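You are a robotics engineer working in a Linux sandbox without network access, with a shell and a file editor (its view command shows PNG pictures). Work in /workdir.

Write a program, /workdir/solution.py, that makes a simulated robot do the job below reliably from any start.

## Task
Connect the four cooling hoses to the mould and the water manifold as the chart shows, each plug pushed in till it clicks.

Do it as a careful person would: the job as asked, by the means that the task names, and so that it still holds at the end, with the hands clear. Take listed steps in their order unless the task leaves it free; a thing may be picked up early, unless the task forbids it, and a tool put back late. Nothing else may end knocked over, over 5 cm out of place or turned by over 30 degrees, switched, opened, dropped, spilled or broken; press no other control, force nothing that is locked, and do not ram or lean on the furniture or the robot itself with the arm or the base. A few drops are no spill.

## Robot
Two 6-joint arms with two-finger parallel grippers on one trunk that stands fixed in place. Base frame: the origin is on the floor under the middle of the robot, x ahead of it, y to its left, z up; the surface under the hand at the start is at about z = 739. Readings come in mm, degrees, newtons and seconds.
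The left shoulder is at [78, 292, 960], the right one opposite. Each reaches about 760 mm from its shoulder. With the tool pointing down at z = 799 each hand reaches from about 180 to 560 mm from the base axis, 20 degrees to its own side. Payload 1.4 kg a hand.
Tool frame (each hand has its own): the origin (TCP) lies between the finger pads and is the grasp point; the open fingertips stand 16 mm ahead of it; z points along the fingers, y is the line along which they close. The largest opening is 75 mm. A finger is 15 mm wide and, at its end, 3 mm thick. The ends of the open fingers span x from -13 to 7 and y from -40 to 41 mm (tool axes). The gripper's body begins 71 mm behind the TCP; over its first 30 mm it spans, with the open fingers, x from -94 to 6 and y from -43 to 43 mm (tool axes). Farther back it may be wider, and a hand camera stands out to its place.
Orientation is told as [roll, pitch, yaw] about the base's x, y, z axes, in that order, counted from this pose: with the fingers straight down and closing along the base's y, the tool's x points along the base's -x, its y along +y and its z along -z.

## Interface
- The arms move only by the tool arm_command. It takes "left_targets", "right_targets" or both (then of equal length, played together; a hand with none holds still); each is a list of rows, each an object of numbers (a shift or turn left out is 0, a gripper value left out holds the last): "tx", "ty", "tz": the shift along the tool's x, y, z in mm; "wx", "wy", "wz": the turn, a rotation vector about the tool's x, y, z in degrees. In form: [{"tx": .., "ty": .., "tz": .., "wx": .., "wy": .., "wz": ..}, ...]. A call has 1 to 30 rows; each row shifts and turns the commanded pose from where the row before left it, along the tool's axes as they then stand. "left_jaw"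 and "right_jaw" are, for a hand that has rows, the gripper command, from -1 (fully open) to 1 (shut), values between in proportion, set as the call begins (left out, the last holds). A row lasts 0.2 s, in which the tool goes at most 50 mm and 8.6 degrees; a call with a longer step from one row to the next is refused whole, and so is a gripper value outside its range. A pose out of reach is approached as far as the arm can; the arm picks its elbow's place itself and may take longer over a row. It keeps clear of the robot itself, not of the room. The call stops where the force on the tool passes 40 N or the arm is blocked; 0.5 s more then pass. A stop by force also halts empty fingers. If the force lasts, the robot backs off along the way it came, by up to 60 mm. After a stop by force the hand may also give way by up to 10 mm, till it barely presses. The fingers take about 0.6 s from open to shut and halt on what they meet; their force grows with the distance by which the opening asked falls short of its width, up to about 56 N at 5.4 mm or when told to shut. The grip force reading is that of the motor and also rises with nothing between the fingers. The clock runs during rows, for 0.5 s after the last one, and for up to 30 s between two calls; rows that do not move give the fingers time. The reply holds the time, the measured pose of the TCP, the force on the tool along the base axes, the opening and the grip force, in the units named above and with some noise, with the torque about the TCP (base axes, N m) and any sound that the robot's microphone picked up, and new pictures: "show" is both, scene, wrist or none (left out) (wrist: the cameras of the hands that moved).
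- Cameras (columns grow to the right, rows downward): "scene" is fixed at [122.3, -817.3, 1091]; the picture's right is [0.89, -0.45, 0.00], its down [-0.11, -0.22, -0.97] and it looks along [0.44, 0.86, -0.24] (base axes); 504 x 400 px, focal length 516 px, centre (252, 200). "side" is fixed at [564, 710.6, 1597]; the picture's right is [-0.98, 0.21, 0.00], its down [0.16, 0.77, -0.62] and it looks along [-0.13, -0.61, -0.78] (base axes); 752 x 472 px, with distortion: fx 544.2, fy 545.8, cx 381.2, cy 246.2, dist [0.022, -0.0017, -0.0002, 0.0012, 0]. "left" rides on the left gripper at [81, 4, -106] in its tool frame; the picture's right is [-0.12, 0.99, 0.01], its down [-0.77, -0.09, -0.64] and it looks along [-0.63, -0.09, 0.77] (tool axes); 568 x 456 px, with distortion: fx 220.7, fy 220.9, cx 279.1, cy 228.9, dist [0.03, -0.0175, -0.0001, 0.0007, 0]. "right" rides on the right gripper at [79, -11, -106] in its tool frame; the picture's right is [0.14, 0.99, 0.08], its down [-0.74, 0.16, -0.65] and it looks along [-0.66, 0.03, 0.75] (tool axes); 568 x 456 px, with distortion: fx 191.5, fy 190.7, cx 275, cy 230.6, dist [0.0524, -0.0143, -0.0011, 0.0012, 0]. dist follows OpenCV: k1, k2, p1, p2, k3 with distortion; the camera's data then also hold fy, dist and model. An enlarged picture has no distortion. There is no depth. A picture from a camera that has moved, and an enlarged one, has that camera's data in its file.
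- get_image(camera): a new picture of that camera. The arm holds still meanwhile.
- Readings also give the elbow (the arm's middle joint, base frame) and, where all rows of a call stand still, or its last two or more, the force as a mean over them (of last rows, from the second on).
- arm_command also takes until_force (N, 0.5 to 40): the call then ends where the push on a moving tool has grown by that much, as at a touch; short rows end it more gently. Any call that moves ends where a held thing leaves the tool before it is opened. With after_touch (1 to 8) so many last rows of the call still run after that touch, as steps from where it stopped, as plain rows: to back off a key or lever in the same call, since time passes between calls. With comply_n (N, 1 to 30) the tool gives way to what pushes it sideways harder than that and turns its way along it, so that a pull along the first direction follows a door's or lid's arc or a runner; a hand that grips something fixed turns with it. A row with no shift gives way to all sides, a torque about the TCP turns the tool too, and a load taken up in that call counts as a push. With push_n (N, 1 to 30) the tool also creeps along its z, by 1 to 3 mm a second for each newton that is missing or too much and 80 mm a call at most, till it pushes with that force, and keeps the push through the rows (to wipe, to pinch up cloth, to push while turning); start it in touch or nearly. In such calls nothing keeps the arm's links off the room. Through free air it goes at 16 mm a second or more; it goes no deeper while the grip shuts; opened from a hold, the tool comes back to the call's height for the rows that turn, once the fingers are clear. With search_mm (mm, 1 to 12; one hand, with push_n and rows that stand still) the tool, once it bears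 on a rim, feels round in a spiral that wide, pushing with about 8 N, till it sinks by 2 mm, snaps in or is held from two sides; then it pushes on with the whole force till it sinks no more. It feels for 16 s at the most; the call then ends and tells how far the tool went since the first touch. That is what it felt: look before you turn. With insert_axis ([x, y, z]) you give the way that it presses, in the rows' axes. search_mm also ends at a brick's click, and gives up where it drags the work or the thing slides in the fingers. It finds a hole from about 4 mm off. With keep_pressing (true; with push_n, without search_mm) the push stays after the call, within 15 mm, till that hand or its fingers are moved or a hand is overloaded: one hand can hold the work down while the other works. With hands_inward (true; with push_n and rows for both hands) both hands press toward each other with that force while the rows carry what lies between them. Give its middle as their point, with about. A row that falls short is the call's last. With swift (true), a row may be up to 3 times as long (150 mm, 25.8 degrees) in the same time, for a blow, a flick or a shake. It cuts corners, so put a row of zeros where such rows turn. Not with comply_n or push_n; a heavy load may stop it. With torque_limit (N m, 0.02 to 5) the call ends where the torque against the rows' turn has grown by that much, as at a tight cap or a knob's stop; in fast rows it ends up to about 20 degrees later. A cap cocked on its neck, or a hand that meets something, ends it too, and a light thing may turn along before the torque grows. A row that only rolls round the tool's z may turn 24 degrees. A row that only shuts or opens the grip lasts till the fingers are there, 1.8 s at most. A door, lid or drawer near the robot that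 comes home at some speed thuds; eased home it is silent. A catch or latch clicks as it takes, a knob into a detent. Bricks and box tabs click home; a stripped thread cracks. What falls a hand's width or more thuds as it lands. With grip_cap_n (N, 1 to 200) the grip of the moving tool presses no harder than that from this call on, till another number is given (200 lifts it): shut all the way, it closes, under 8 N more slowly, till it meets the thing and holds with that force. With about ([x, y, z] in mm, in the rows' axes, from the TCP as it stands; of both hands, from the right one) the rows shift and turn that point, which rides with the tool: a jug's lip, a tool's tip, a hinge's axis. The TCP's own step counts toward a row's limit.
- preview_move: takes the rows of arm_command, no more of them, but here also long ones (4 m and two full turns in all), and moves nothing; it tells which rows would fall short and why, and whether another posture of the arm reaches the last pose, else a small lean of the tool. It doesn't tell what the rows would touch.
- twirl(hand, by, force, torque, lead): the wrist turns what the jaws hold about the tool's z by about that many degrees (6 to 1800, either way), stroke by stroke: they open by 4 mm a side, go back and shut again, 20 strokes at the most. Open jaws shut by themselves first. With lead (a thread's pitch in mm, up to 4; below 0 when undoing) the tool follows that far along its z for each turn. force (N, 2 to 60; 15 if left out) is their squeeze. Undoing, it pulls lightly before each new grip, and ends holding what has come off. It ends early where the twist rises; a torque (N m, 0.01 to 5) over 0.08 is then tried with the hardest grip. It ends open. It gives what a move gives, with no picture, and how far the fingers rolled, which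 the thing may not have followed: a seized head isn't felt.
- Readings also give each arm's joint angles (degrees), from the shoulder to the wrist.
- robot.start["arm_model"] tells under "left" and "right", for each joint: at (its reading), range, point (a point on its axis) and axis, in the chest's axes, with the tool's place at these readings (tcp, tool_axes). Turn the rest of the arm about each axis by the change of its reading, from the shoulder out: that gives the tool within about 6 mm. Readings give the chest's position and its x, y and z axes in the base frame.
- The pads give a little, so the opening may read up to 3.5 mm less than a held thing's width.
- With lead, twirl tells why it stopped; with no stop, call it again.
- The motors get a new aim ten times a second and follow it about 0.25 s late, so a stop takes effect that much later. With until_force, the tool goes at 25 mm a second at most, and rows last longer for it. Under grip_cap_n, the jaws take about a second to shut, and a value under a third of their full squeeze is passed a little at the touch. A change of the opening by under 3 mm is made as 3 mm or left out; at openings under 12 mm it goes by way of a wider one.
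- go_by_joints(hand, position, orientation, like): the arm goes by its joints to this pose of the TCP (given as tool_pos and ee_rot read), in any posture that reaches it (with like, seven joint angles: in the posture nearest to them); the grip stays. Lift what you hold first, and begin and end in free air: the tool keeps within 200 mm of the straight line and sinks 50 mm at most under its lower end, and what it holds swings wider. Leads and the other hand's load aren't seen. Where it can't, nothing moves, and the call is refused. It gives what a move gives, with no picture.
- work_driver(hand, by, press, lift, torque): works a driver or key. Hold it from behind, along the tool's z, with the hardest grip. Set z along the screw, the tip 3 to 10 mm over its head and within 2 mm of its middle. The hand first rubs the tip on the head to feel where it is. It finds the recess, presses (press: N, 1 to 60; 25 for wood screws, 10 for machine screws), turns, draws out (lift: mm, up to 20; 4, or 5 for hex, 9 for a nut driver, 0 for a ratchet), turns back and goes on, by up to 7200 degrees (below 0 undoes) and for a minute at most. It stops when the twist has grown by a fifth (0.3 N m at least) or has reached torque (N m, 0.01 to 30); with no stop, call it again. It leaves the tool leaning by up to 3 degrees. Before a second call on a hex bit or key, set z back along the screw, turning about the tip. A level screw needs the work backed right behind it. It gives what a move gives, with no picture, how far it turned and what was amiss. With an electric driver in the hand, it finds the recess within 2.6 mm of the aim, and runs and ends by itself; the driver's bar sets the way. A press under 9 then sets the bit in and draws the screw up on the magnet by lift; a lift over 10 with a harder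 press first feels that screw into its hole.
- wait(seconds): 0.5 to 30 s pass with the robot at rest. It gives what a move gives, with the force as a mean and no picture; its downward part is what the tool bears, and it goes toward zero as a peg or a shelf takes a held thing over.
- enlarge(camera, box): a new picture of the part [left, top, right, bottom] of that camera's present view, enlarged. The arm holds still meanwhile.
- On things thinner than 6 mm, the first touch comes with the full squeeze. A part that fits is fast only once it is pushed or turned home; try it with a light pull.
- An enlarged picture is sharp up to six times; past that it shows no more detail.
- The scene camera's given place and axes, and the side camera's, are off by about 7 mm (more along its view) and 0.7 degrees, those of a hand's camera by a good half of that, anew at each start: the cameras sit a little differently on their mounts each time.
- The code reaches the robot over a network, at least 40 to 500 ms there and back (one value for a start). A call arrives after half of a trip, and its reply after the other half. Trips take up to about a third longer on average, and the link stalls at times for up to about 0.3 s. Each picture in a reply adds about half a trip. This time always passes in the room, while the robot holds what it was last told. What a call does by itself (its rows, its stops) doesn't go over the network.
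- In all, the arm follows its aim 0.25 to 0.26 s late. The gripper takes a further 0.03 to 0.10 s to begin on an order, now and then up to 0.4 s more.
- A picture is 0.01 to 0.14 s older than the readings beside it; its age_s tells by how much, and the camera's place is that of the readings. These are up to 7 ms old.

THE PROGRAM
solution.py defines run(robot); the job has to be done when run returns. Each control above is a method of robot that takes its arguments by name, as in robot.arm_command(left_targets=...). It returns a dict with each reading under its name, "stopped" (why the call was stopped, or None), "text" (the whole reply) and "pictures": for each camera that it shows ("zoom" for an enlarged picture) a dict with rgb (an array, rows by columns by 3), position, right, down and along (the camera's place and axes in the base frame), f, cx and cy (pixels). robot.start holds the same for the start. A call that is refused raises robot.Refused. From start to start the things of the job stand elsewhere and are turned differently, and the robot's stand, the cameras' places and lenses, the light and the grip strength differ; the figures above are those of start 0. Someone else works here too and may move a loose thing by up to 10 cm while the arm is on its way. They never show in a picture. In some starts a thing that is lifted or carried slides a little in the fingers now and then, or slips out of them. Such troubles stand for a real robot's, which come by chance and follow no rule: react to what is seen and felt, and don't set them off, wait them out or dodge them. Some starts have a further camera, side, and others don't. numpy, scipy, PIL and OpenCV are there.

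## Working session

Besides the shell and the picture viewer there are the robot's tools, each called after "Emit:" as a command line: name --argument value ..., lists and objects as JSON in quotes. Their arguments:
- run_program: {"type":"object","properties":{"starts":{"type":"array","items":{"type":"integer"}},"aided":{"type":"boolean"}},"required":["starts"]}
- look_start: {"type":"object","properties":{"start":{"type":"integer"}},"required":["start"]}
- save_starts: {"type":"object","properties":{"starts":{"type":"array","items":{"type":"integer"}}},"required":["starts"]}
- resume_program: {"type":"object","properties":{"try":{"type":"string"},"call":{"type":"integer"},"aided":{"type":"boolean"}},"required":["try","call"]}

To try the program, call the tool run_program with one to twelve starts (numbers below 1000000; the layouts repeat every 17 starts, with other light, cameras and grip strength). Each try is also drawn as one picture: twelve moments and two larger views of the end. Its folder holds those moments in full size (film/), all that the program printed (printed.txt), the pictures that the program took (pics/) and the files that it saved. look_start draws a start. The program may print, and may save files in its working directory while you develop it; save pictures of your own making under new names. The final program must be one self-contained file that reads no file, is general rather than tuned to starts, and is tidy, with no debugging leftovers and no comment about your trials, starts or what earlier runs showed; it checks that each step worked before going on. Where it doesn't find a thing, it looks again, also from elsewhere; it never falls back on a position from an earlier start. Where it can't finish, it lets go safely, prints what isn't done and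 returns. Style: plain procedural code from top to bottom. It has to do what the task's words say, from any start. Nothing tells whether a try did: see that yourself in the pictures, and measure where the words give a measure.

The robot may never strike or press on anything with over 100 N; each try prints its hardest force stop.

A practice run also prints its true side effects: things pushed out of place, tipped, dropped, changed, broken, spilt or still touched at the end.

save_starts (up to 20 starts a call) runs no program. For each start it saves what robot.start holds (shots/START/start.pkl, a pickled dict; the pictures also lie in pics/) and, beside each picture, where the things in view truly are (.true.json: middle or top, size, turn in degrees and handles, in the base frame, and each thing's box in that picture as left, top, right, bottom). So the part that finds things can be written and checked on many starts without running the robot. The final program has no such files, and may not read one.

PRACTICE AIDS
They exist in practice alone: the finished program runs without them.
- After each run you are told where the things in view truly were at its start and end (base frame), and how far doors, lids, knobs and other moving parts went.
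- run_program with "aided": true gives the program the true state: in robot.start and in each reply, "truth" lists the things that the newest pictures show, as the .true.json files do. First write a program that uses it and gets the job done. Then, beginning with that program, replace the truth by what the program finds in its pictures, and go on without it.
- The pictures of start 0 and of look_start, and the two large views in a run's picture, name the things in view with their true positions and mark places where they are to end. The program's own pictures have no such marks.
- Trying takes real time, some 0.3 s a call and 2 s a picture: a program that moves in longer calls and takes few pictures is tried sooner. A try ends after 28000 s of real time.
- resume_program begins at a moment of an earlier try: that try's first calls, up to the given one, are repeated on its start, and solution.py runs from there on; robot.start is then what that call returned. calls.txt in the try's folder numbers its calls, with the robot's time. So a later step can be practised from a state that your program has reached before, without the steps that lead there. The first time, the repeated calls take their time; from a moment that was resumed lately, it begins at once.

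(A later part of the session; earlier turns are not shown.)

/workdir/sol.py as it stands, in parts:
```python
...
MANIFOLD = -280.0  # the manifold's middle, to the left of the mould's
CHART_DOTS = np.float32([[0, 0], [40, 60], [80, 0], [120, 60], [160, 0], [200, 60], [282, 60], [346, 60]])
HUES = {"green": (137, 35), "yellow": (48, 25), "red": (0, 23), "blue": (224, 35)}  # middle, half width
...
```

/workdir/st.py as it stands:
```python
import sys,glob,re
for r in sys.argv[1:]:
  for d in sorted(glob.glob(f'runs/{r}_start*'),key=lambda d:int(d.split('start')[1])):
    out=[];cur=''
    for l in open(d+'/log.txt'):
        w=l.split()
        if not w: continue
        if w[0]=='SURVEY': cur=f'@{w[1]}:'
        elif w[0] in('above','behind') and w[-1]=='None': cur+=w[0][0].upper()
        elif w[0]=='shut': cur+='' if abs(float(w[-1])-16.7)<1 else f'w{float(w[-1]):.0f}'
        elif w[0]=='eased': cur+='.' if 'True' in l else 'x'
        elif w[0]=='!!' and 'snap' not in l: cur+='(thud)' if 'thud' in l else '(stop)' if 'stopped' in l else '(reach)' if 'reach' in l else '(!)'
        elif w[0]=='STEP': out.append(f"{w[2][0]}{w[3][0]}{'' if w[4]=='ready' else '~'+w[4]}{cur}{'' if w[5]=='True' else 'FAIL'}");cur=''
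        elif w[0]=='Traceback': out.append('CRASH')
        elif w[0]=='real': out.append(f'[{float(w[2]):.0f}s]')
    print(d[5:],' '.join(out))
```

Emit:
run_program --starts '[0,2,3,6,8,12,13,15]' --aided true

```text
start 0: the program ran to its end; ended at 673 s after 472 calls; force stops 0; side effects: cw blue a on the floor; picture: runs/014_start0/film.png
truly, at the start (base frame, mm): blue hose middle [311.0, 59.0, 744.0]; blue hose plug middle [349.0, 340.0, 748.0], turned -16.0 degrees; blue hose plug middle [307.0, -226.0, 748.0], turned -180.0 degrees; red hose middle [389.0, 82.0, 744.0]; red hose plug middle [412.0, 356.0, 748.0], turned -4.0 degrees; red hose plug middle [363.0, -192.0, 748.0], turned 167.0 degrees; yellow hose middle [457.0, 258.0, 745.0]; yellow hose plug middle [455.0, 404.0, 748.0], turned -164.0 degrees; yellow hose plug middle [421.0, 112.0, 748.0], turned -14.0 degrees; green hose middle [445.0, -163.0, 745.0]; green hose plug middle [456.0, -22.0, 748.0], turned 177.0 degrees; green hose plug middle [450.0, -303.0, 748.0], turned 7.0 degrees
truly, at the end (base frame, mm): blue hose middle [211.0, -200.0, 33.0]; blue hose plug middle [425.0, -195.0, 9.0], turned -59.0 degrees; blue hose plug middle [162.0, 3.0, 56.0], turned -17.0 degrees; red hose middle [373.0, 84.0, 744.0]; red hose plug middle [398.0, 357.0, 748.0], turned -3.0 degrees; red hose plug middle [362.0, -188.0, 748.0], turned -175.0 degrees; yellow hose middle [340.0, 152.0, 771.0]; yellow hose plug middle [239.0, 137.0, 671.0], turned 23.0 degrees; yellow hose plug middle [479.0, 143.0, 818.0], turned 105.0 degrees; green hose middle [338.0, 101.0, 757.0]; green hose plug middle [215.0, 95.0, 694.0], turned -1.0 degrees; green hose plug middle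 [477.0, 101.0, 779.0], turned 83.0 degrees
Connected: {'2': 'yellow', '5': 'green'}

start 2: the program ran to its end; ended at 587 s after 298 calls; force stops 0; side effects: none; picture: runs/014_start2/film.png
truly, at the start (base frame, mm): blue hose middle [363.0, 164.0, 749.0]; blue hose plug middle [299.0, 440.0, 751.0], turned 13.0 degrees; blue hose plug middle [421.0, -115.0, 752.0], turned -148.0 degrees; red hose middle [400.0, -12.0, 747.0]; red hose plug middle [397.0, 263.0, 751.0], turned -1.0 degrees; red hose plug middle [408.0, -286.0, 751.0], turned 178.0 degrees; yellow hose middle [465.0, 298.0, 748.0]; yellow hose plug middle [475.0, 436.0, 751.0], turned -159.0 degrees; yellow hose plug middle [454.0, 153.0, 751.0], turned -1.0 degrees; green hose middle [345.0, -82.0, 748.0]; green hose plug middle [342.0, 57.0, 751.0], turned 6.0 degrees; green hose plug middle [331.0, -221.0, 751.0], turned 177.0 degrees; cooling chart middle [817.0, -158.0, 883.0], turned -80.0 degrees
truly, at the end (base frame, mm): blue hose middle [362.0, 164.0, 749.0]; blue hose plug middle [300.0, 441.0, 751.0], turned 12.0 degrees; blue hose plug middle [418.0, -115.0, 752.0], turned -151.0 degrees; red hose middle [400.0, -12.0, 747.0]; red hose plug middle [397.0, 263.0, 751.0], turned -2.0 degrees; red hose plug middle [408.0, -286.0, 751.0], turned -177.0 degrees; yellow hose middle [335.0, 180.0, 778.0]; yellow hose plug middle [228.0, 161.0, 692.0], turned 10.0 degrees; yellow hose plug middle [472.0, 194.0, 820.0], turned 96.0 degrees; green hose middle [451.0, -80.0, 748.0]; green hose plug middle [441.0, 60.0, 751.0], turned 7.0 degrees; green hose plug middle [451.0, -220.0, 751.0], turned -176.0 degrees
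Connected: {'2': 'yellow'}

start 3: the program ran to its end; ended at 894 s after 592 calls; force stops 5, the hardest at 46 N; side effects: cw blue b on the floor; cw red b on the floor; picture: runs/014_start3/film.png
truly, at the start (base frame, mm): blue hose middle [337.0, 101.0, 736.0]; blue hose plug middle [370.0, 384.0, 741.0], turned -9.0 degrees; blue hose plug middle [308.0, -183.0, 741.0], turned -4.0 degrees; red hose middle [383.0, -12.0, 737.0]; red hose plug middle [446.0, 254.0, 741.0], turned -20.0 degrees; red hose plug middle [348.0, -283.0, 741.0], turned -11.0 degrees; yellow hose middle [492.0, 270.0, 738.0]; yellow hose plug middle [554.0, 408.0, 741.0], turned -30.0 degrees; yellow hose plug middle [445.0, 125.0, 741.0], turned 165.0 degrees; green hose middle [445.0, -141.0, 738.0]; green hose plug middle [474.0, -2.0, 741.0], turned 168.0 degrees; green hose plug middle [414.0, -279.0, 741.0], turned -16.0 degrees
truly, at the end (base frame, mm): blue hose middle [246.0, 388.0, 10.0]; blue hose plug middle [65.0, 183.0, 57.0], turned -53.0 degrees; blue hose plug middle [340.0, 644.0, 1.0], turned 176.0 degrees; red hose middle [244.0, 287.0, 23.0]; red hose plug middle [181.0, 24.0, 55.0], turned -4.0 degrees; red hose plug middle [320.0, 547.0, 2.0], turned 166.0 degrees; yellow hose middle [380.0, 89.0, 773.0]; yellow hose plug middle [479.0, 152.0, 809.0], turned 79.0 degrees; yellow hose plug middle [380.0, 103.0, 753.0], turned 14.0 degrees; green hose middle [353.0, -57.0, 741.0]; green hose plug middle [463.0, 32.0, 741.0], turned -52.0 degrees; green hose plug middle [237.0, -136.0, 725.0], turned 131.0 degrees
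Connected: {'2': 'yellow'}

start 6: the program ran to its end; ended at 453 s after 324 calls; force stops 1, the hardest at 49 N; side effects: none; picture: runs/014_start6/film.png
truly, at the start (base frame, mm): blue hose middle [349.0, -17.0, 747.0]; blue hose plug middle [359.0, 267.0, 752.0], turned 11.0 degrees; blue hose plug middle [303.0, -297.0, 752.0], turned -12.0 degrees; red hose middle [388.0, -174.0, 747.0]; red hose plug middle [406.0, 100.0, 752.0], turned -10.0 degrees; red hose plug middle [401.0, -448.0, 752.0], turned -179.0 degrees; yellow hose middle [486.0, 106.0, 748.0]; yellow hose plug middle [479.0, 251.0, 752.0], turned 19.0 degrees; yellow hose plug middle [464.0, -42.0, 752.0], turned 172.0 degrees; green hose middle [467.0, -405.0, 752.0]; green hose plug middle [458.0, -266.0, 752.0], turned -179.0 degrees; green hose plug middle [479.0, -533.0, 752.0], turned -36.0 degrees
truly, at the end (base frame, mm): blue hose middle [375.0, -18.0, 751.0]; blue hose plug middle [433.0, 259.0, 752.0], turned -9.0 degrees; blue hose plug middle [301.0, -292.0, 752.0], turned 166.0 degrees; red hose middle [388.0, -174.0, 747.0]; red hose plug middle [403.0, 100.0, 752.0], turned 10.0 degrees; red hose plug middle [401.0, -448.0, 752.0], turned -175.0 degrees; yellow hose middle [363.0, -44.0, 775.0]; yellow hose plug middle [258.0, -56.0, 679.0], turned 25.0 degrees; yellow hose plug middle [501.0, -60.0, 821.0], turned -110.0 degrees; green hose middle [467.0, -405.0, 752.0]; green hose plug middle [458.0, -266.0, 752.0], turned -179.0 degrees; green hose plug middle [479.0, -533.0, 752.0], turned -36.0 degrees
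Connected: {'2': 'yellow'}

start 8: the program ran to its end; ended at 549 s after 364 calls; force stops 1, the hardest at 40 N; side effects: none; picture: runs/014_start8/film.png
truly, at the start (base frame, mm): blue hose middle [386.0, 143.0, 737.0]; blue hose plug middle [352.0, 423.0, 741.0], turned 36.0 degrees; blue hose plug middle [407.0, -140.0, 741.0], turned 14.0 degrees; red hose middle [438.0, 107.0, 737.0]; red hose plug middle [413.0, 380.0, 741.0], turned 4.0 degrees; red hose plug middle [475.0, -164.0, 741.0], turned 17.0 degrees; yellow hose middle [500.0, 441.0, 738.0]; yellow hose plug middle [501.0, 591.0, 741.0], turned 2.0 degrees; yellow hose plug middle [489.0, 291.0, 741.0], turned 176.0 degrees; green hose middle [525.0, -77.0, 738.0]; green hose plug middle [458.0, 37.0, 741.0], turned 45.0 degrees; green hose plug middle [551.0, -212.0, 741.0], turned -172.0 degrees
truly, at the end (base frame, mm): blue hose middle [386.0, 143.0, 737.0]; blue hose plug middle [352.0, 423.0, 741.0], turned 10.0 degrees; blue hose plug middle [407.0, -140.0, 741.0], turned 4.0 degrees; red hose middle [440.0, 119.0, 737.0]; red hose plug middle [427.0, 393.0, 741.0], turned -1.0 degrees; red hose plug middle [473.0, -152.0, 741.0], turned -170.0 degrees; yellow hose middle [391.0, 238.0, 763.0]; yellow hose plug middle [273.0, 209.0, 680.0], turned 10.0 degrees; yellow hose plug middle [532.0, 256.0, 806.0], turned 112.0 degrees; green hose middle [525.0, -77.0, 738.0]; green hose plug middle [458.0, 37.0, 741.0], turned 45.0 degrees; green hose plug middle [551.0, -212.0, 741.0], turned -172.0 degrees
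Connected: {'2': 'yellow'}

start 12: the program ran to its end; ended at 562 s after 380 calls; force stops 3, the hardest at 47 N; side effects: none; picture: runs/014_start12/film.png
truly, at the start (base frame, mm): blue hose middle [381.0, 78.0, 741.0]; blue hose plug middle [404.0, 362.0, 746.0], turned -3.0 degrees; blue hose plug middle [357.0, -205.0, 746.0], turned 57.0 degrees; red hose middle [415.0, -47.0, 744.0]; red hose plug middle [342.0, 207.0, 746.0], turned -132.0 degrees; red hose plug middle [394.0, -316.0, 745.0], turned -16.0 degrees; yellow hose middle [508.0, 239.0, 743.0]; yellow hose plug middle [532.0, 381.0, 745.0], turned -11.0 degrees; yellow hose plug middle [470.0, 99.0, 745.0], turned 174.0 degrees; green hose middle [446.0, -243.0, 749.0]; green hose plug middle [475.0, -110.0, 745.0], turned -15.0 degrees; green hose plug middle [478.0, -343.0, 749.0], turned -115.0 degrees
truly, at the end (base frame, mm): blue hose middle [381.0, 78.0, 741.0]; blue hose plug middle [404.0, 362.0, 746.0], turned -5.0 degrees; blue hose plug middle [357.0, -205.0, 746.0], turned 174.0 degrees; red hose middle [410.0, -72.0, 741.0]; red hose plug middle [430.0, 202.0, 746.0], turned -9.0 degrees; red hose plug middle [405.0, -346.0, 746.0], turned 180.0 degrees; yellow hose middle [353.0, -57.0, 750.0]; yellow hose plug middle [497.0, -54.0, 775.0], turned -90.0 degrees; yellow hose plug middle [227.0, -59.0, 683.0], turned -164.0 degrees; green hose middle [446.0, -241.0, 749.0]; green hose plug middle [474.0, -108.0, 746.0], turned -16.0 degrees; green hose plug middle [484.0, -335.0, 749.0], turned -109.0 degrees
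Connected: {'6': 'yellow'}

start 13: the program ran to its end; ended at 618 s after 413 calls; force stops 1, the hardest at 46 N; side effects: none; picture: runs/014_start13/film.png
truly, at the start (base frame, mm): blue hose middle [294.0, 70.0, 743.0]; blue hose plug middle [291.0, 353.0, 747.0], turned 3.0 degrees; blue hose plug middle [295.0, -213.0, 747.0], turned 5.0 degrees; red hose middle [428.0, 69.0, 745.0]; red hose plug middle [431.0, 335.0, 747.0], turned -172.0 degrees; red hose plug middle [354.0, -191.0, 748.0], turned -119.0 degrees; yellow hose middle [366.0, 150.0, 744.0]; yellow hose plug middle [359.0, 300.0, 747.0], turned 87.0 degrees; yellow hose plug middle [377.0, 0.0, 747.0], turned 16.0 degrees; green hose middle [395.0, -165.0, 744.0]; green hose plug middle [339.0, -41.0, 747.0], turned 26.0 degrees; green hose plug middle [413.0, -301.0, 747.0], turned -167.0 degrees
truly, at the end (base frame, mm): blue hose middle [289.0, 70.0, 743.0]; blue hose plug middle [291.0, 353.0, 747.0], turned 180.0 degrees; blue hose plug middle [296.0, -212.0, 747.0], turned 40.0 degrees; red hose middle [449.0, 61.0, 743.0]; red hose plug middle [433.0, 333.0, 747.0], turned 6.0 degrees; red hose plug middle [444.0, -212.0, 747.0], turned 176.0 degrees; yellow hose middle [313.0, 2.0, 752.0]; yellow hose plug middle [180.0, 4.0, 687.0], turned 12.0 degrees; yellow hose plug middle [460.0, 0.0, 775.0], turned -95.0 degrees; green hose middle [335.0, -213.0, 746.0]; green hose plug middle [267.0, -95.0, 749.0], turned 17.0 degrees; green hose plug middle [366.0, -346.0, 747.0], turned -170.0 degrees
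Connected: {'6': 'yellow'}

start 15: the program ran to its end; ended at 460 s after 329 calls; force stops 0; side effects: none; picture: runs/014_start15/film.png
truly, at the start (base frame, mm): blue hose middle [275.0, 121.0, 725.0]; blue hose plug middle [270.0, 400.0, 748.0], turned 133.0 degrees; blue hose plug middle [328.0, -154.0, 745.0], turned 17.0 degrees; red hose middle [393.0, 8.0, 741.0]; red hose plug middle [411.0, 277.0, 745.0], turned 173.0 degrees; red hose plug middle [377.0, -258.0, 745.0], turned -19.0 degrees; yellow hose middle [450.0, 323.0, 742.0]; yellow hose plug middle [425.0, 454.0, 745.0], turned 23.0 degrees; yellow hose plug middle [456.0, 186.0, 745.0], turned 12.0 degrees; green hose middle [438.0, -66.0, 742.0]; green hose plug middle [446.0, 76.0, 745.0], turned 179.0 degrees; green hose plug middle [425.0, -207.0, 745.0], turned -5.0 degrees
truly, at the end (base frame, mm): blue hose middle [365.0, 126.0, 742.0]; blue hose plug middle [357.0, 410.0, 745.0], turned -6.0 degrees; blue hose plug middle [391.0, -157.0, 753.0], turned 89.0 degrees; red hose middle [393.0, 8.0, 741.0]; red hose plug middle [411.0, 277.0, 745.0], turned 173.0 degrees; red hose plug middle [377.0, -258.0, 746.0], turned -10.0 degrees; yellow hose middle [343.0, 178.0, 775.0]; yellow hose plug middle [230.0, 166.0, 698.0], turned 2.0 degrees; yellow hose plug middle [475.0, 173.0, 815.0], turned 99.0 degrees; green hose middle [470.0, -57.0, 742.0]; green hose plug middle [431.0, 79.0, 745.0], turned -162.0 degrees; green hose plug middle [501.0, -196.0, 745.0], turned 11.0 degrees
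Connected: {'2': 'yellow'}
```

```bash
cd /workdir && python3 st.py 014; grep -h EDGE runs/014*/log.txt | sed 's/np.float32//g;s/array//g;s/  */ /g' | tr -d ',' | cut -c1-100 | head -40
```

```text
014_start0 2l@50:(thud). 6l@62:(stop)FAIL 6r~relay@68:(reach)(reach)(reach)(reach)(reach)(reach)(reach)(reach)w0(reach)(reach)(reach)FAIL 5r@76:xFAIL 5r~relay@90:w0FAIL 5r~relay@99:w0FAIL 6l@108:(stop)FAIL 6r~relay@114:(reach)(reach)(reach)(reach)(reach)(reach)(reach)(reach)(reach)(reach)(reach)(reach)(reach)w0(reach)(reach)(reach)FAIL 5r@122:. 6l~relay@136:(reach)(reach)(reach)(reach)(reach)(reach)(reach)(reach)w0(reach)(reach)(reach)FAIL 3l~relay@146:(reach)(reach)(reach)(reach)w0(reach)(reach)FAIL [1402s]
014_start2 5l~relay@50:AFAIL 5r~relay@55: 2l~relay@62: 2l@69:. 6l@81:(stop)FAIL 6l@87:(stop)FAIL 5l@93:AFAIL 6r~relay@100:(stop)FAIL 5r~relay@106: 5r@115:BFAIL [665s]
014_start3 2l@50:. 6l@62:(stop)FAIL 6l@70:(reach)(reach)(reach)(reach)(reach)x(reach)xx(stop)x(reach)(stop)FAIL 5r~relay@91: 5r@100:(reach)(stop)x(reach)(stop)x(reach)x(reach)xFAIL 5l@121:(reach)(reach)(stop)(reach)(reach)(thud)(thud)(reach)(reach)FAIL 6l@136:(stop)FAIL 6r~relay@144:(reach)(reach)(reach)(reach)(reach)(reach)(reach)(reach)(reach)(reach)(reach)(reach)(reach)w0(reach)FAIL 5l@153:A(reach)(reach)FAIL 6l@160:(reach)(stop)BFAIL [1662s]
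014_start6 1l~relay@52: 2l@59:. 6r~relay@71:(reach)(reach)(reach)(reach)(reach)(reach)(reach)(reach)(reach)(reach)(reach)(reach)w0(reach)(reach)(reach)FAIL 6r~relay@79:(reach)w0(reach)(reach)(reach)FAIL 6l~relay@87:(reach)(stop)FAIL 6r~relay@93:(reach)w0(reach)FAIL 6r@101:(reach)(reach)A(reach)(reach)(reach)FAIL 6r@108:(reach)(reach)A(reach)(reach)FAIL 3r~relay@115:(reach)(stop)AFAIL 6l~relay@122:A(reach)(reach)(reach)FAIL [591s]
014_start8 2l@51:. 6l~relay@63:(reach)(reach)(reach)(reach)(reach)(reach)(reach)(reach)(reach)(reach)(reach)(reach)w0(reach)(reach)(reach)FAIL 6l~relay@71:(reach)(reach)(reach)(reach)(reach)w0(reach)FAIL 6r~relay@79:(reach)(reach)w0(reach)FAIL 1l~relay@87:w0(reach)FAIL 5r~relay@96:AFAIL 6l~relay@103:(reach)(reach)(reach)(reach)(reach)(reach)w0(reach)(reach)(reach)FAIL 5l@117:(reach)A(reach)(reach)(reach)FAIL 5r~relay@124:A(reach)(reach)(reach)FAIL 1l~relay@131:(reach)(stop)FAIL [640s]
014_start12 6l@50:. 4r~relay@62: 2l~relay@71:(reach)(reach)(reach)(reach)(reach)(reach)(reach)(reach)(reach)w0(reach)(reach)(reach)FAIL 2r@79:(stop)FAIL 5r@85:(reach)(reach)FAIL 5r@100:(stop)FAIL 5r@108:(reach)(reach)FAIL 5r@123:(stop)(stop)FAIL 5l~relay@131:A(reach)(reach)FAIL 2l~relay@138:(reach)(reach)(reach)(reach)(reach)(reach)(reach)(reach)(reach)(reach)(reach)(reach)(reach)w0(reach)(reach)(reach)FAIL [715s]
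014_start13 6l@56:. 2l~relay@68:(reach)(reach)(reach)(reach)(reach)(reach)(reach)(reach)(reach)(reach)w0(reach)FAIL 2r@76:(stop)FAIL 5r@82:(reach)(reach)FAIL 5r~relay@97:(reach) 2l@106:(reach)A(reach)(reach)(reach)FAIL 2l~relay@113:(reach)(reach)w0FAIL 5r~relay@121:(reach)(reach)(reach)(reach)w0(reach)FAIL 5r@130:(reach)(reach)(reach)(reach)FAIL 5r~relay@145:(stop)FAIL [760s]
014_start15 1l~relay@50: Fl~relay@57: 2l@64:. 6l~relay@76:(reach)(reach)(reach)(reach)(reach)(reach)(reach)(reach)(reach)w0(reach)(reach)FAIL 6r@84:(reach)(reach)(reach)B(reach)(reach)(reach)FAIL 5l@91:(reach)(reach)A(reach)(reach)(reach)FAIL 5r@98:(reach)(stop)(reach)(reach)(reach)(reach)(reach)(reach)(reach)FAIL 6r@113:(reach)(reach)A(reach)FAIL 5l~relay@120:(reach)(reach)A(reach)FAIL Fl@127:(reach)(reach)A(reach)FAIL [595s]
EDGE 60 [(([-251.9 8.3 -56.8]) ([-4.2 -2.9 -8.6]) [(0.7150499) (0.37769276)])]
EDGE 66 [(([-251.3 8.8 -56.4]) ([-4.1 -2.9 -8.6]) [(0.71209073) (0.3498867)])]
EDGE 74 [(([-254.8 -2.4 -66.3]) ([-4.2 -2.7 -8.6]) [(0.71759903) (0.6395474)])]
EDGE 88 [(([-256.  -2.7 -65.4]) ([-4.3 -2.9 -8.5]) [(0.7262994) (0.64375675)])]
EDGE 97 [(([-255.8 -2.5 -65.7]) ([-4.3 -2.7 -8.6]) [(0.7273121) (0.6703091)])]
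EDGE 106 [(([-255.4 -3.2 -65.2]) ([-4.3 -2.8 -8.6]) [(0.7408648) (0.7005557)])]
EDGE 112 [(([-255.1 -2.1 -66. ]) ([-4.5 -2.8 -8.5]) [(0.70570284) (0.7180765)])]
EDGE 120 [(([-255.7 -2.4 -65.3]) ([-4.8 -2.8 -8.3]) [(0.6502862) (0.713643)])]
EDGE 132 [(([-277.9 -41.1 -43.1]) ([-7.6 -0.8 -6.4]) [(0.7120052) (0.69011)])]
EDGE 134 [(([-277.9 -41.1 -43.1]) ([-7.6 -0.8 -6.4]) [(0.7120052) (0.69011)]) (([-278.3 -39.7 -43.5]
EDGE 142 [(([-278.3 -40.3 -43. ]) ([-7.5 -0.7 -6.5]) [(0.6959833) (0.66817975)])]
EDGE 144 [(([-278.3 -40.3 -43. ]) ([-7.5 -0.7 -6.5]) [(0.6959833) (0.66817975)]) (([-255.4 8.1 -57. 
EDGE 152 [(([-275.8 -35.9 -38. ]) ([-8.3 0.4 -5.6]) [(0.80481285) (0.32538185)])]
EDGE 154 [(([-275.8 -35.9 -38. ]) ([-8.3 0.4 -5.6]) [(0.80481285) (0.32538185)]) (([-252.5 17.8 -46.
EDGE 60 [(([-287.2 -112.4 -49.6]) ([-7.1 -1.4 -6.9]) [(0.8673591) (0.69078326)])]
EDGE 69 [(([-287.7 -114.  -50. ]) ([-7.1 -1.3 -6.9]) [(0.87159055) (0.7632491)])]
EDGE 77 [(([-285.9 -112.  -48. ]) ([-7.3 -1.1 -6.8]) [(0.91861767) (0.52249724)])]
EDGE 83 [(([-287.7 -113.5 -49.7]) ([-7.3 -1.2 -6.7]) [(0.88114476) (0.6515636)])]
EDGE 98 []
EDGE 106 []
EDGE 121 []
EDGE 129 []
EDGE 136 [(([-287.7 -113.6 -49.9]) ([-7.1 -1.4 -6.9]) [(0.9107303) (0.75119543)])]
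EDGE 144 [(([-287.4 -113.  -49.8]) ([-7.1 -1.5 -6.9]) [(0.9264257) (0.7671235)])]
EDGE 66 [(([-297.3 -96.6 -47.9]) ([-7.9 -0.2 -6.2]) [(0.6312389) (0.9066898)])]
EDGE 74 [(([-294.4 -97.3 -45.9]) ([-7.9 0.1 -6.2]) [(0.9672294) (0.6670744)])]
EDGE 80 [(([-295.  -98.3 -46.4]) ([-7.8 0.1 -6.2]) [(0.94759166) (0.9196277)])]
EDGE 95 []
EDGE 104 []
EDGE 111 [(([-282.  -96.7 -36.2]) ([-8.6 0.3 -5.2]) [(0.6354274) (0.41831884)])]
EDGE 119 []
EDGE 128 [(([-295.3 -99.1 -46. ]) ([-8.  -0.4 -6. ]) [(0.7056865) (0.9000304)])]
EDGE 143 [(([-207.6 -192.3 11.5]) ([-4.4 9.  0.1]) [(0.63484967) (0.31355312)])]
EDGE 151 [(([-207.6 -193.7 12.1]) ([-5.2 8.5 -0.1]) [(0.71303475) (0.58526623)])]
EDGE 74 [(([-262.7 28.6 -34.9]) ([-7.  -2.3 -6.8]) [(0.82784945) (0.7316737)])]
EDGE 82 [(([-263.8 29.6 -35.2]) ([-7.2 -2.4 -6.5]) [(0.8876953) (0.653354)])]
EDGE 89 []
EDGE 96 [(([-262.  28.9 -36. ]) ([-7.1 -2.5 -6.6]) [(0.78284645) (0.8914932)])]
EDGE 111 []
EDGE 118 []
```

```bash
cd /workdir && ls && wc -l src/* && cat src/a_head.py src/b_kin.py
```

```text
__pycache__
build.py
c1.py
c2.py
c3.py
c4.py
c5.py
data
devtail.py
dv.py
ed.py
hist.py
lg.sh
lib.py
m2.py
mont.py
old
ortho.py
pics
plot.py
runs
seg.sh
shots
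sn.py
sol.py
solution.py
src
st.py
start0
t10.py
t11.py
t12.py
t4.py
t9.py
view
vw.py
   58 src/a_head.py
  271 src/b_kin.py
  122 src/c_cal.py
  154 src/d_rig.py
  170 src/e_plug.py
  192 src/f_plan.py
  220 src/g_act.py
  128 src/z_run.py
 1315 total
"""Plug four cooling hoses into a mould and its manifold as the chart behind them shows.

Lengths are in mm, angles in degrees, forces in N.  A pose is (position, rotation matrix).
"bot" holds the robot and what is known of it, "rig" the mould and manifold.
"""
import itertools

import cv2
import numpy as np
from scipy import ndimage, sparse
from scipy.optimize import least_squares

HANDS = ("left", "right")
SIDE = {"left": 1, "right": -1}
UP = np.array([0.0, 0.0, 1.0])

# The arms: link lengths, joint ranges and how the joints give under torque.
SHOULDER = np.array([60.0, 300.0, 960.0])
UPPER_ARM, FOREARM, WRIST = 264.4, np.array([-59.9, 0.0, 245.1]), 74.3
TOOL = np.array([43.9, 0.0, 166.2])
JOINT_MIN = np.array([-145.0, -85.0, 22.0, -88.0, -88.0, -118.0])
JOINT_MAX = np.array([145.0, 115.0, 174.0, 88.0, 88.0, 118.0])
STIFFNESS = np.radians([80.0, 80.0, 80.0, 10.0, 10.0, 10.0])  # N m per degree
FLEX = np.array([0.045, 0.045, 0.04, 0.22, 0.22, 0.22])  # degrees per N m, unseen by the motors
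PLAY = np.array([0.07, 0.07, 0.07, 0.17, 0.19, 0.17])  # degrees, unseen by the motors
ERROR_SPREAD = np.repeat([2.0, 2.0, 2.0, 4.0, 0.4], 3)  # joint zeros, arm shift, camera shift, camera turn
JOINT_NOISE = np.array([0.06, 0.03, 0.03, 0.06, 0.06, 0.06])
FINGERTIP = np.array([6.75, 0.0, 13.7])  # the corner of the shut fingers that the hand's camera sees

# The ports in the order in which the chart draws them from left to right: (to the left, above the table).
PORTS = {"1": (100, 74), "4": (60, 36), "2": (20, 74), "5": (-20, 36), "3": (-60, 74), "6": (-100, 36),
         "FLOW": (35.3, 43.3), "RETURN": (-35.3, 43.3)}
MANIFOLD = -280.0  # the manifold's middle, to the left of the mould's
CHART_DOTS = np.float32([[0, 0], [40, 60], [80, 0], [120, 60], [160, 0], [200, 60], [282, 60], [346, 60]])
HUES = {"green": (137, 35), "yellow": (48, 25), "red": (0, 23), "blue": (224, 35)}  # middle, half width
# Blocks of the mould and the manifold in the rig's axes: (shift to the left, low corner, high corner).
BLOCKS = [(0, (0, -125, -50), (130, 125, 96)), (0, (-4, -144, -50), (134, 144, 14)), (0, (-4, -144, 96), (134, 144, 110)),
          (0, (12, -135, 96), (120, 135, 120)), (MANIFOLD, (0, -68, -50), (120, 68, 92)),
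          (MANIFOLD, (-4, -92, -50), (60, 92, 6))]
BENCH = (-215, -720, -110), (170, 640, -8)  # its top is taken lower than it is, since the fingers may touch it
EDGE = BENCH[0][0]

# Points on a plug's outline: (distance behind its tip, radius, angle round the rim from the side toward the tip).
SLEEVE = [(back, 6.3, 0) for back in (45, 48, 50, 52, 53)] + [(54.1, 6.3, angle) for angle in (-10, -20, -30, -38)]
BARREL = [(back, 8.7, 0) for back in range(15, 41, 3)] + [(12.6, 8.7, angle) for angle in (35, 42, 49)]
NIPPLE = [(back, 3.9, 0) for back in (3, 4.5, 6, 7.5, 9)] + [(0, 2.9, angle) for angle in (55, 70, 85)]
HALF_OUTLINE = np.array(SLEEVE + BARREL + NIPPLE, float)
OUTLINE = np.vstack([HALF_OUTLINE, HALF_OUTLINE * [1, 1, -1] + [0, 0, 180]])
ON_SLEEVE = OUTLINE[:, 0] > 44
PLUG_RADIUS, SEAT_DEPTH, GRIP_WIDTH = 8.7, 12.6, 16.7

# A plug is held at the back of its barrel, with the hand leaning back so that it clears the mould's top plate.
HOLD_BACK, HOLD_LEAN = 44.0, 35.0
PARKED = (290, 440, 1000, 0, 10)
WIDE, NARROW = (-1.2, -0.96, 1.2, 0.96), (-0.7, -0.7, 0.7, 0.4)
STANCES = [(400, 250, 1000, -20, 25), (330, 330, 900, -80, 30), (400, 420, 900, -45, 30), (300, 400, 880, -10, 35),
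           (380, 300, 900, 45, 30), (380, 200, 900, 85, 30), (400, 130, 900, 15, 38), (370, 130, 890, -55, 52),
           (300, 130, 870, -30, 25), (290, 250, 850, 0, 38), (360, 110, 930, 0, 20), (380, 160, 1080, -5, 65)]


# ---------------------------------------------------------------- geometry and kinematics

def unit(v):
    return v / np.linalg.norm(v, axis=-1, keepdims=True)


def turn(vector):
    """Rotation matrix of a rotation vector."""
    return cv2.Rodrigues(np.radians(np.array(vector, float)))[0]


def turn_vector(matrix):
    axis = (matrix - matrix.T)[[2, 0, 1], [1, 2, 0]] / 2
    sine = np.linalg.norm(axis)
    return axis * np.degrees(np.arctan2(sine, (np.trace(matrix) - 1) / 2)) / max(sine, 1e-12)


def heading(v):
    return np.degrees(np.arctan2(v[1], v[0]))


def wrap(angle):
    return (angle + 180) % 360 - 180


def plug_axes(yaw, pitch, roll=0.0):
    """Axes whose x points toward yaw, raised by pitch."""
    return turn([0, 0, yaw]) @ turn([0, -pitch, 0]) @ turn([roll, 0, 0])


def axes_along(axis, roll=0.0):
    return plug_axes(heading(axis), np.degrees(np.arcsin(axis[2])), roll)


def attitude(yaw, lean, roll=0.0):
    """Tool axes with the fingers leaning from straight down toward yaw, rolled about that direction."""
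    return turn([0, 0, yaw]) @ turn([roll, 0, 0]) @ turn([0, -lean, 0]) @ np.diag([-1.0, 1.0, -1.0])


def arm_chain(hand, q):
    """Points on the six joint axes followed by the TCP, the joint axes, and the tool's axes."""
    base = turn([0, 0, q[0]])
    upper, fore, wrist = (base @ turn([0, angle, 0]) for angle in np.cumsum(q[1:4]))
    tool = wrist @ turn([q[4], 0, 0]) @ turn([0, 0, q[5]])
    links = [SHOULDER * [1, SIDE[hand], 1], 20 * base[:, 0], UPPER_ARM * upper[:, 2], fore @ FOREARM,
             WRIST * wrist[:, 2], np.zeros(3), tool @ TOOL]
    axes = [UP, base[:, 1], base[:, 1], base[:, 1], wrist[:, 0], tool[:, 2]]
    return np.cumsum(links, axis=0), np.array(axes), tool


def forward(hand, q):
    points, _, tool = arm_chain(hand, q)
    return points[-1], tool


def inverse(hand, position, tool):
    """Joint angles for a pose; out of reach the elbow comes out straight, which is outside its range."""
    wrist = position - tool @ TOOL - SHOULDER * [1, SIDE[hand], 1]
    local = turn([0, 0, -heading(wrist)]) @ tool
    pitch = np.arctan2(local[0, 2], local[2, 2]) % (2 * np.pi)
    out = np.hypot(*wrist[:2]) - 20 - WRIST * np.sin(pitch)
    up = wrist[2] - WRIST * np.cos(pitch)
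    a, b = UPPER_ARM, np.linalg.norm(FOREARM)
    bend = np.arccos(np.clip((out ** 2 + up ** 2 - a ** 2 - b ** 2) / (2 * a * b), -1, 1))
    shoulder = np.arctan2(out, up) - np.arctan2(b * np.sin(bend), a + b * np.cos(bend))
    elbow = bend - np.arctan2(FOREARM[0], FOREARM[2])
    return np.degrees([np.radians(heading(wrist)), shoulder, elbow, pitch - shoulder - elbow,
                       -np.arcsin(local[1, 2]), np.arctan2(local[1, 0], local[1, 1])])


def joint_torques(hand, q, force, point):
    points, axes, _ = arm_chain(hand, q)
    return np.sum(np.cross(point - points[:6], force) * axes, axis=1) / 1000


def sag(hand, q, load=0.0):
    """How far the links stand from the motors' readings under their own weight and a load's torques."""
    points, axes, tool = arm_chain(hand, q)
    middles = np.vstack([(points[1:4] + points[2:5]) / 2, points[5] + 70 * tool[:, 2]])
    carried = np.array([13.7, 9.8, 5.9, 8.8]) * (np.arange(6)[:, None] <= [1, 2, 3, 5])
    moment = (carried @ middles - carried.sum(axis=1)[:, None] * points[:6]) / 1000
    torque = moment[:, 0] * axes[:, 1] - moment[:, 1] * axes[:, 0] + load
    return FLEX * torque + PLAY * np.tanh(torque / 0.15)


def true_pose(hand, errors, q, load=0.0):
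    """The tool's pose at motor readings q.  errors: joint zeros, arm shift, camera shift, camera turn."""
    position, tool = forward(hand, q + errors[:6] + sag(hand, q, load))
    return position + errors[6:9], tool


def joints_for(bot, hand, position, tool):
    """The motor readings at which the tool truly has this pose."""
    errors = bot["errors"][hand]
    q = inverse(hand, position - errors[6:9], tool)
    return q - errors[:6] - sag(hand, q)


def joint_room(q):
    return min(np.min(q - JOINT_MIN), np.min(JOINT_MAX - q))


# ---------------------------------------------------------------- moving

def read_pose(reply, hand):
    roll, pitch, yaw = reply[hand + "_ee_rot"]
    tool = turn([0, 0, yaw]) @ turn([0, pitch, 0]) @ attitude(0, 0, roll)
    return np.array(reply[hand + "_tool_pos"], float), tool


def tool_pose(bot, hand, load=0.0):
    return true_pose(hand, bot["errors"][hand], inverse(hand, *read_pose(bot["reply"], hand)), load)


def row_between(start, end):
    step = np.r_[start[1].T @ (end[0] - start[0]), turn_vector(start[1].T @ end[1])]
    return dict(zip(("tx", "ty", "tz", "wx", "wy", "wz"), step.tolist()))


def poses_through(hand, start, waypoints):
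    """Commanded poses through joint waypoints, close enough together for one row each."""
    poses, q = [start], inverse(hand, *start)
    for goal in waypoints:
        for count in itertools.count(1):
            part = poses[-1:] + [forward(hand, q + (goal - q) * (i + 1) / count) for i in range(count)]
            if all(np.linalg.norm(b[0] - a[0]) < 48 and np.linalg.norm(turn_vector(a[1].T @ b[1])) < 8.4
                   for a, b in zip(part, part[1:])):
                break
        poses, q = poses + part[1:], goal
    return poses


def drive(bot, paths, opening=None, rest=0):
    """Play joint waypoints for one or both hands, then rest some rows.  False if the robot stopped short."""
    poses = {hand: poses_through(hand, bot["command"][hand], path) for hand, path in paths.items()}
    length = max(map(len, poses.values())) + rest
    for first in range(0, length - 1, 30):
        arguments = {}
        for hand, own in poses.items():
            part = (own + own[-1:] * length)[first:min(first + 31, length)]
            arguments[hand + "_targets"] = [row_between(a, b) for a, b in zip(part, part[1:])]
            if opening is not None:
                arguments[hand + "_jaw"] = float(1 - opening / 37.5)
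            bot["command"][hand] = part[-1]
        bot["reply"] = bot["robot"].arm_command(**arguments)
        trace(bot, paths)  #D
        if bot["reply"]["stopped"]:
            for hand in paths:
                bot["command"][hand] = read_pose(bot["reply"], hand)
            return False
    return True


def path_through(bot, hand, goals, step=35.0):
    """Joint waypoints that take the TCP in straight lines through the goal poses."""
    q, path = inverse(hand, *bot["command"][hand]), []
    for goal in goals:
        end = np.clip(joints_for(bot, hand, *goal), JOINT_MIN, JOINT_MAX)
        here, there = forward(hand, q)[0], forward(hand, end)[0]
        count = int(max(np.linalg.norm(there - here) / step, np.abs(end - q).max() / 6.5)) + 1
        for share in np.arange(1, count + 1) / count:
            blend = q + share * (end - q)
            straight = inverse(hand, here + share * (there - here), forward(hand, blend)[1])
            path.append(np.clip(straight, JOINT_MIN, JOINT_MAX))
        q = end
    return path


def move(bot, hand, goals, step=35.0, opening=None, rest=0):
    return drive(bot, {hand: path_through(bot, hand, goals, step)}, opening, rest)


def creep(bot, hand, goal, point, direction, gaps, tolerance):
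    """Near a pose along a direction, halting at the given gaps to steer a point of the tool back onto its line.

    Moving one way only keeps the joints' friction steady.  Returns the lead that the command needs, None if stopped.
    """
    (position, tool), lead = goal, np.zeros(3)
    for i, gap in enumerate([*gaps, *(gaps[-1] - 0.3 * np.arange(1, 7))]):
        if not move(bot, hand, [(position + lead - gap * direction, tool)], step=4 if i else 10):
            return None
        here, axes = tool_pose(bot, hand)
        miss = here - position + (axes - tool) @ point + gap * direction
        dbg("   creep", gap, miss)  #D
        if i + 1 >= len(gaps) and np.linalg.norm(np.cross(miss, direction)) < tolerance:
            break
        ahead = max(miss @ direction, -0.5)
        lead -= 0.7 * np.clip(miss - ahead * direction, -8, 8) * (i > 0)
    return lead


def mirrored(hand, x, y, z, yaw, lean):
    return np.array([x, SIDE[hand] * y, z], float), attitude(SIDE[hand] * yaw, lean)


def move_both(bot, stance, opening=None, rest=0):
    """Take both hands to mirror images of one stance (x, y, z, yaw, lean) in free air."""
    return drive(bot, {hand: path_through(bot, hand, [mirrored(hand, *stance)]) for hand in HANDS}, opening, rest)


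# ---------------------------------------------------------------- pictures

def picture_pose(picture):
    left, _, right = np.linalg.svd(np.array([picture["right"], picture["down"], picture["along"]]).T)
    return np.array(picture["position"], float), left @ right


def wake(robot):
    """Gather what the robot tells of itself at the start."""
    bot = {"robot": robot, "reply": robot.start, "command": {}, "mount": {}, "errors": {}}
    for hand in HANDS:
        position, tool = bot["command"][hand] = read_pose(robot.start, hand)
        eye, axes = picture_pose(robot.start["pictures"][hand])
        bot["mount"][hand] = tool.T @ (eye - position), tool.T @ axes
        bot["errors"][hand] = np.zeros(15)
    return bot


def camera_pose(mount, errors, position, tool):
    return position + tool @ (mount[0] + errors[9:12]), tool @ turn(errors[12:15]) @ mount[1]


def place_view(bot, view):
    """Give a view the true poses of its tool and camera, as far as the arm's errors are known."""
    hand = view["hand"]
    view["tool"] = true_pose(hand, bot["errors"][hand], view["q"])
    view["eye"], view["axes"] = camera_pose(bot["mount"][hand], bot["errors"][hand], *view["tool"])
    return view


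def look(bot, hand, window):
    """An undistorted picture by a hand's camera; window is (left, top, right, bottom) in focal lengths."""
    lens = bot["robot"].start["pictures"][hand]
    height, width = lens["rgb"].shape[:2]
    box = np.array(window) * lens["f"] + [lens["cx"], lens["cy"]] * 2
    box = np.clip(box, [0, 0, 40, 40], [width - 40, height - 40, width, height])
    picture = bot["robot"].enlarge(camera=hand, box=[int(edge) for edge in box])["pictures"]["zoom"]
    eye, axes = picture_pose(picture)
    tool = axes @ bot["mount"][hand][1].T
    view = {"hand": hand, "rgb": np.asarray(picture["rgb"], np.uint8), "f": picture["f"],
            "centre": np.array([picture["cx"], picture["cy"]]) - 0.5,
            "q": inverse(hand, eye - tool @ bot["mount"][hand][0], tool)}
    keep(bot, view)  #D
    return place_view(bot, view)


def look_at(bot, hand, points, margin=0.0):
    """A picture enlarged to the given points and a margin around them."""
    eye, axes = camera_pose(bot["mount"][hand], bot["errors"][hand], *tool_pose(bot, hand))
    local = (np.atleast_2d(points) - eye) @ axes
    depth = np.maximum(local[:, 2:], 20)
    return look(bot, hand, np.r_[((local[:, :2] - margin) / depth).min(axis=0),
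                                 ((local[:, :2] + margin) / depth).max(axis=0)])


def project(view, points):
    local = (points - view["eye"]) @ view["axes"]
    return local[..., :2] / np.maximum(local[..., 2:], 1) * view["f"] + view["centre"]


def bearings(view, pixels):
    """Unit rays through pixels, in the camera's own axes."""
    flat = (np.reshape(pixels, (-1, 2)) - view["centre"]) / view["f"]
    return unit(np.c_[flat, np.ones(len(flat))])


def sample(image, pixels):
    """Values of an image at a two-dimensional array of pixels; zero outside it."""
    return cv2.remap(image, pixels.astype(np.float32), None, cv2.INTER_LINEAR)
```

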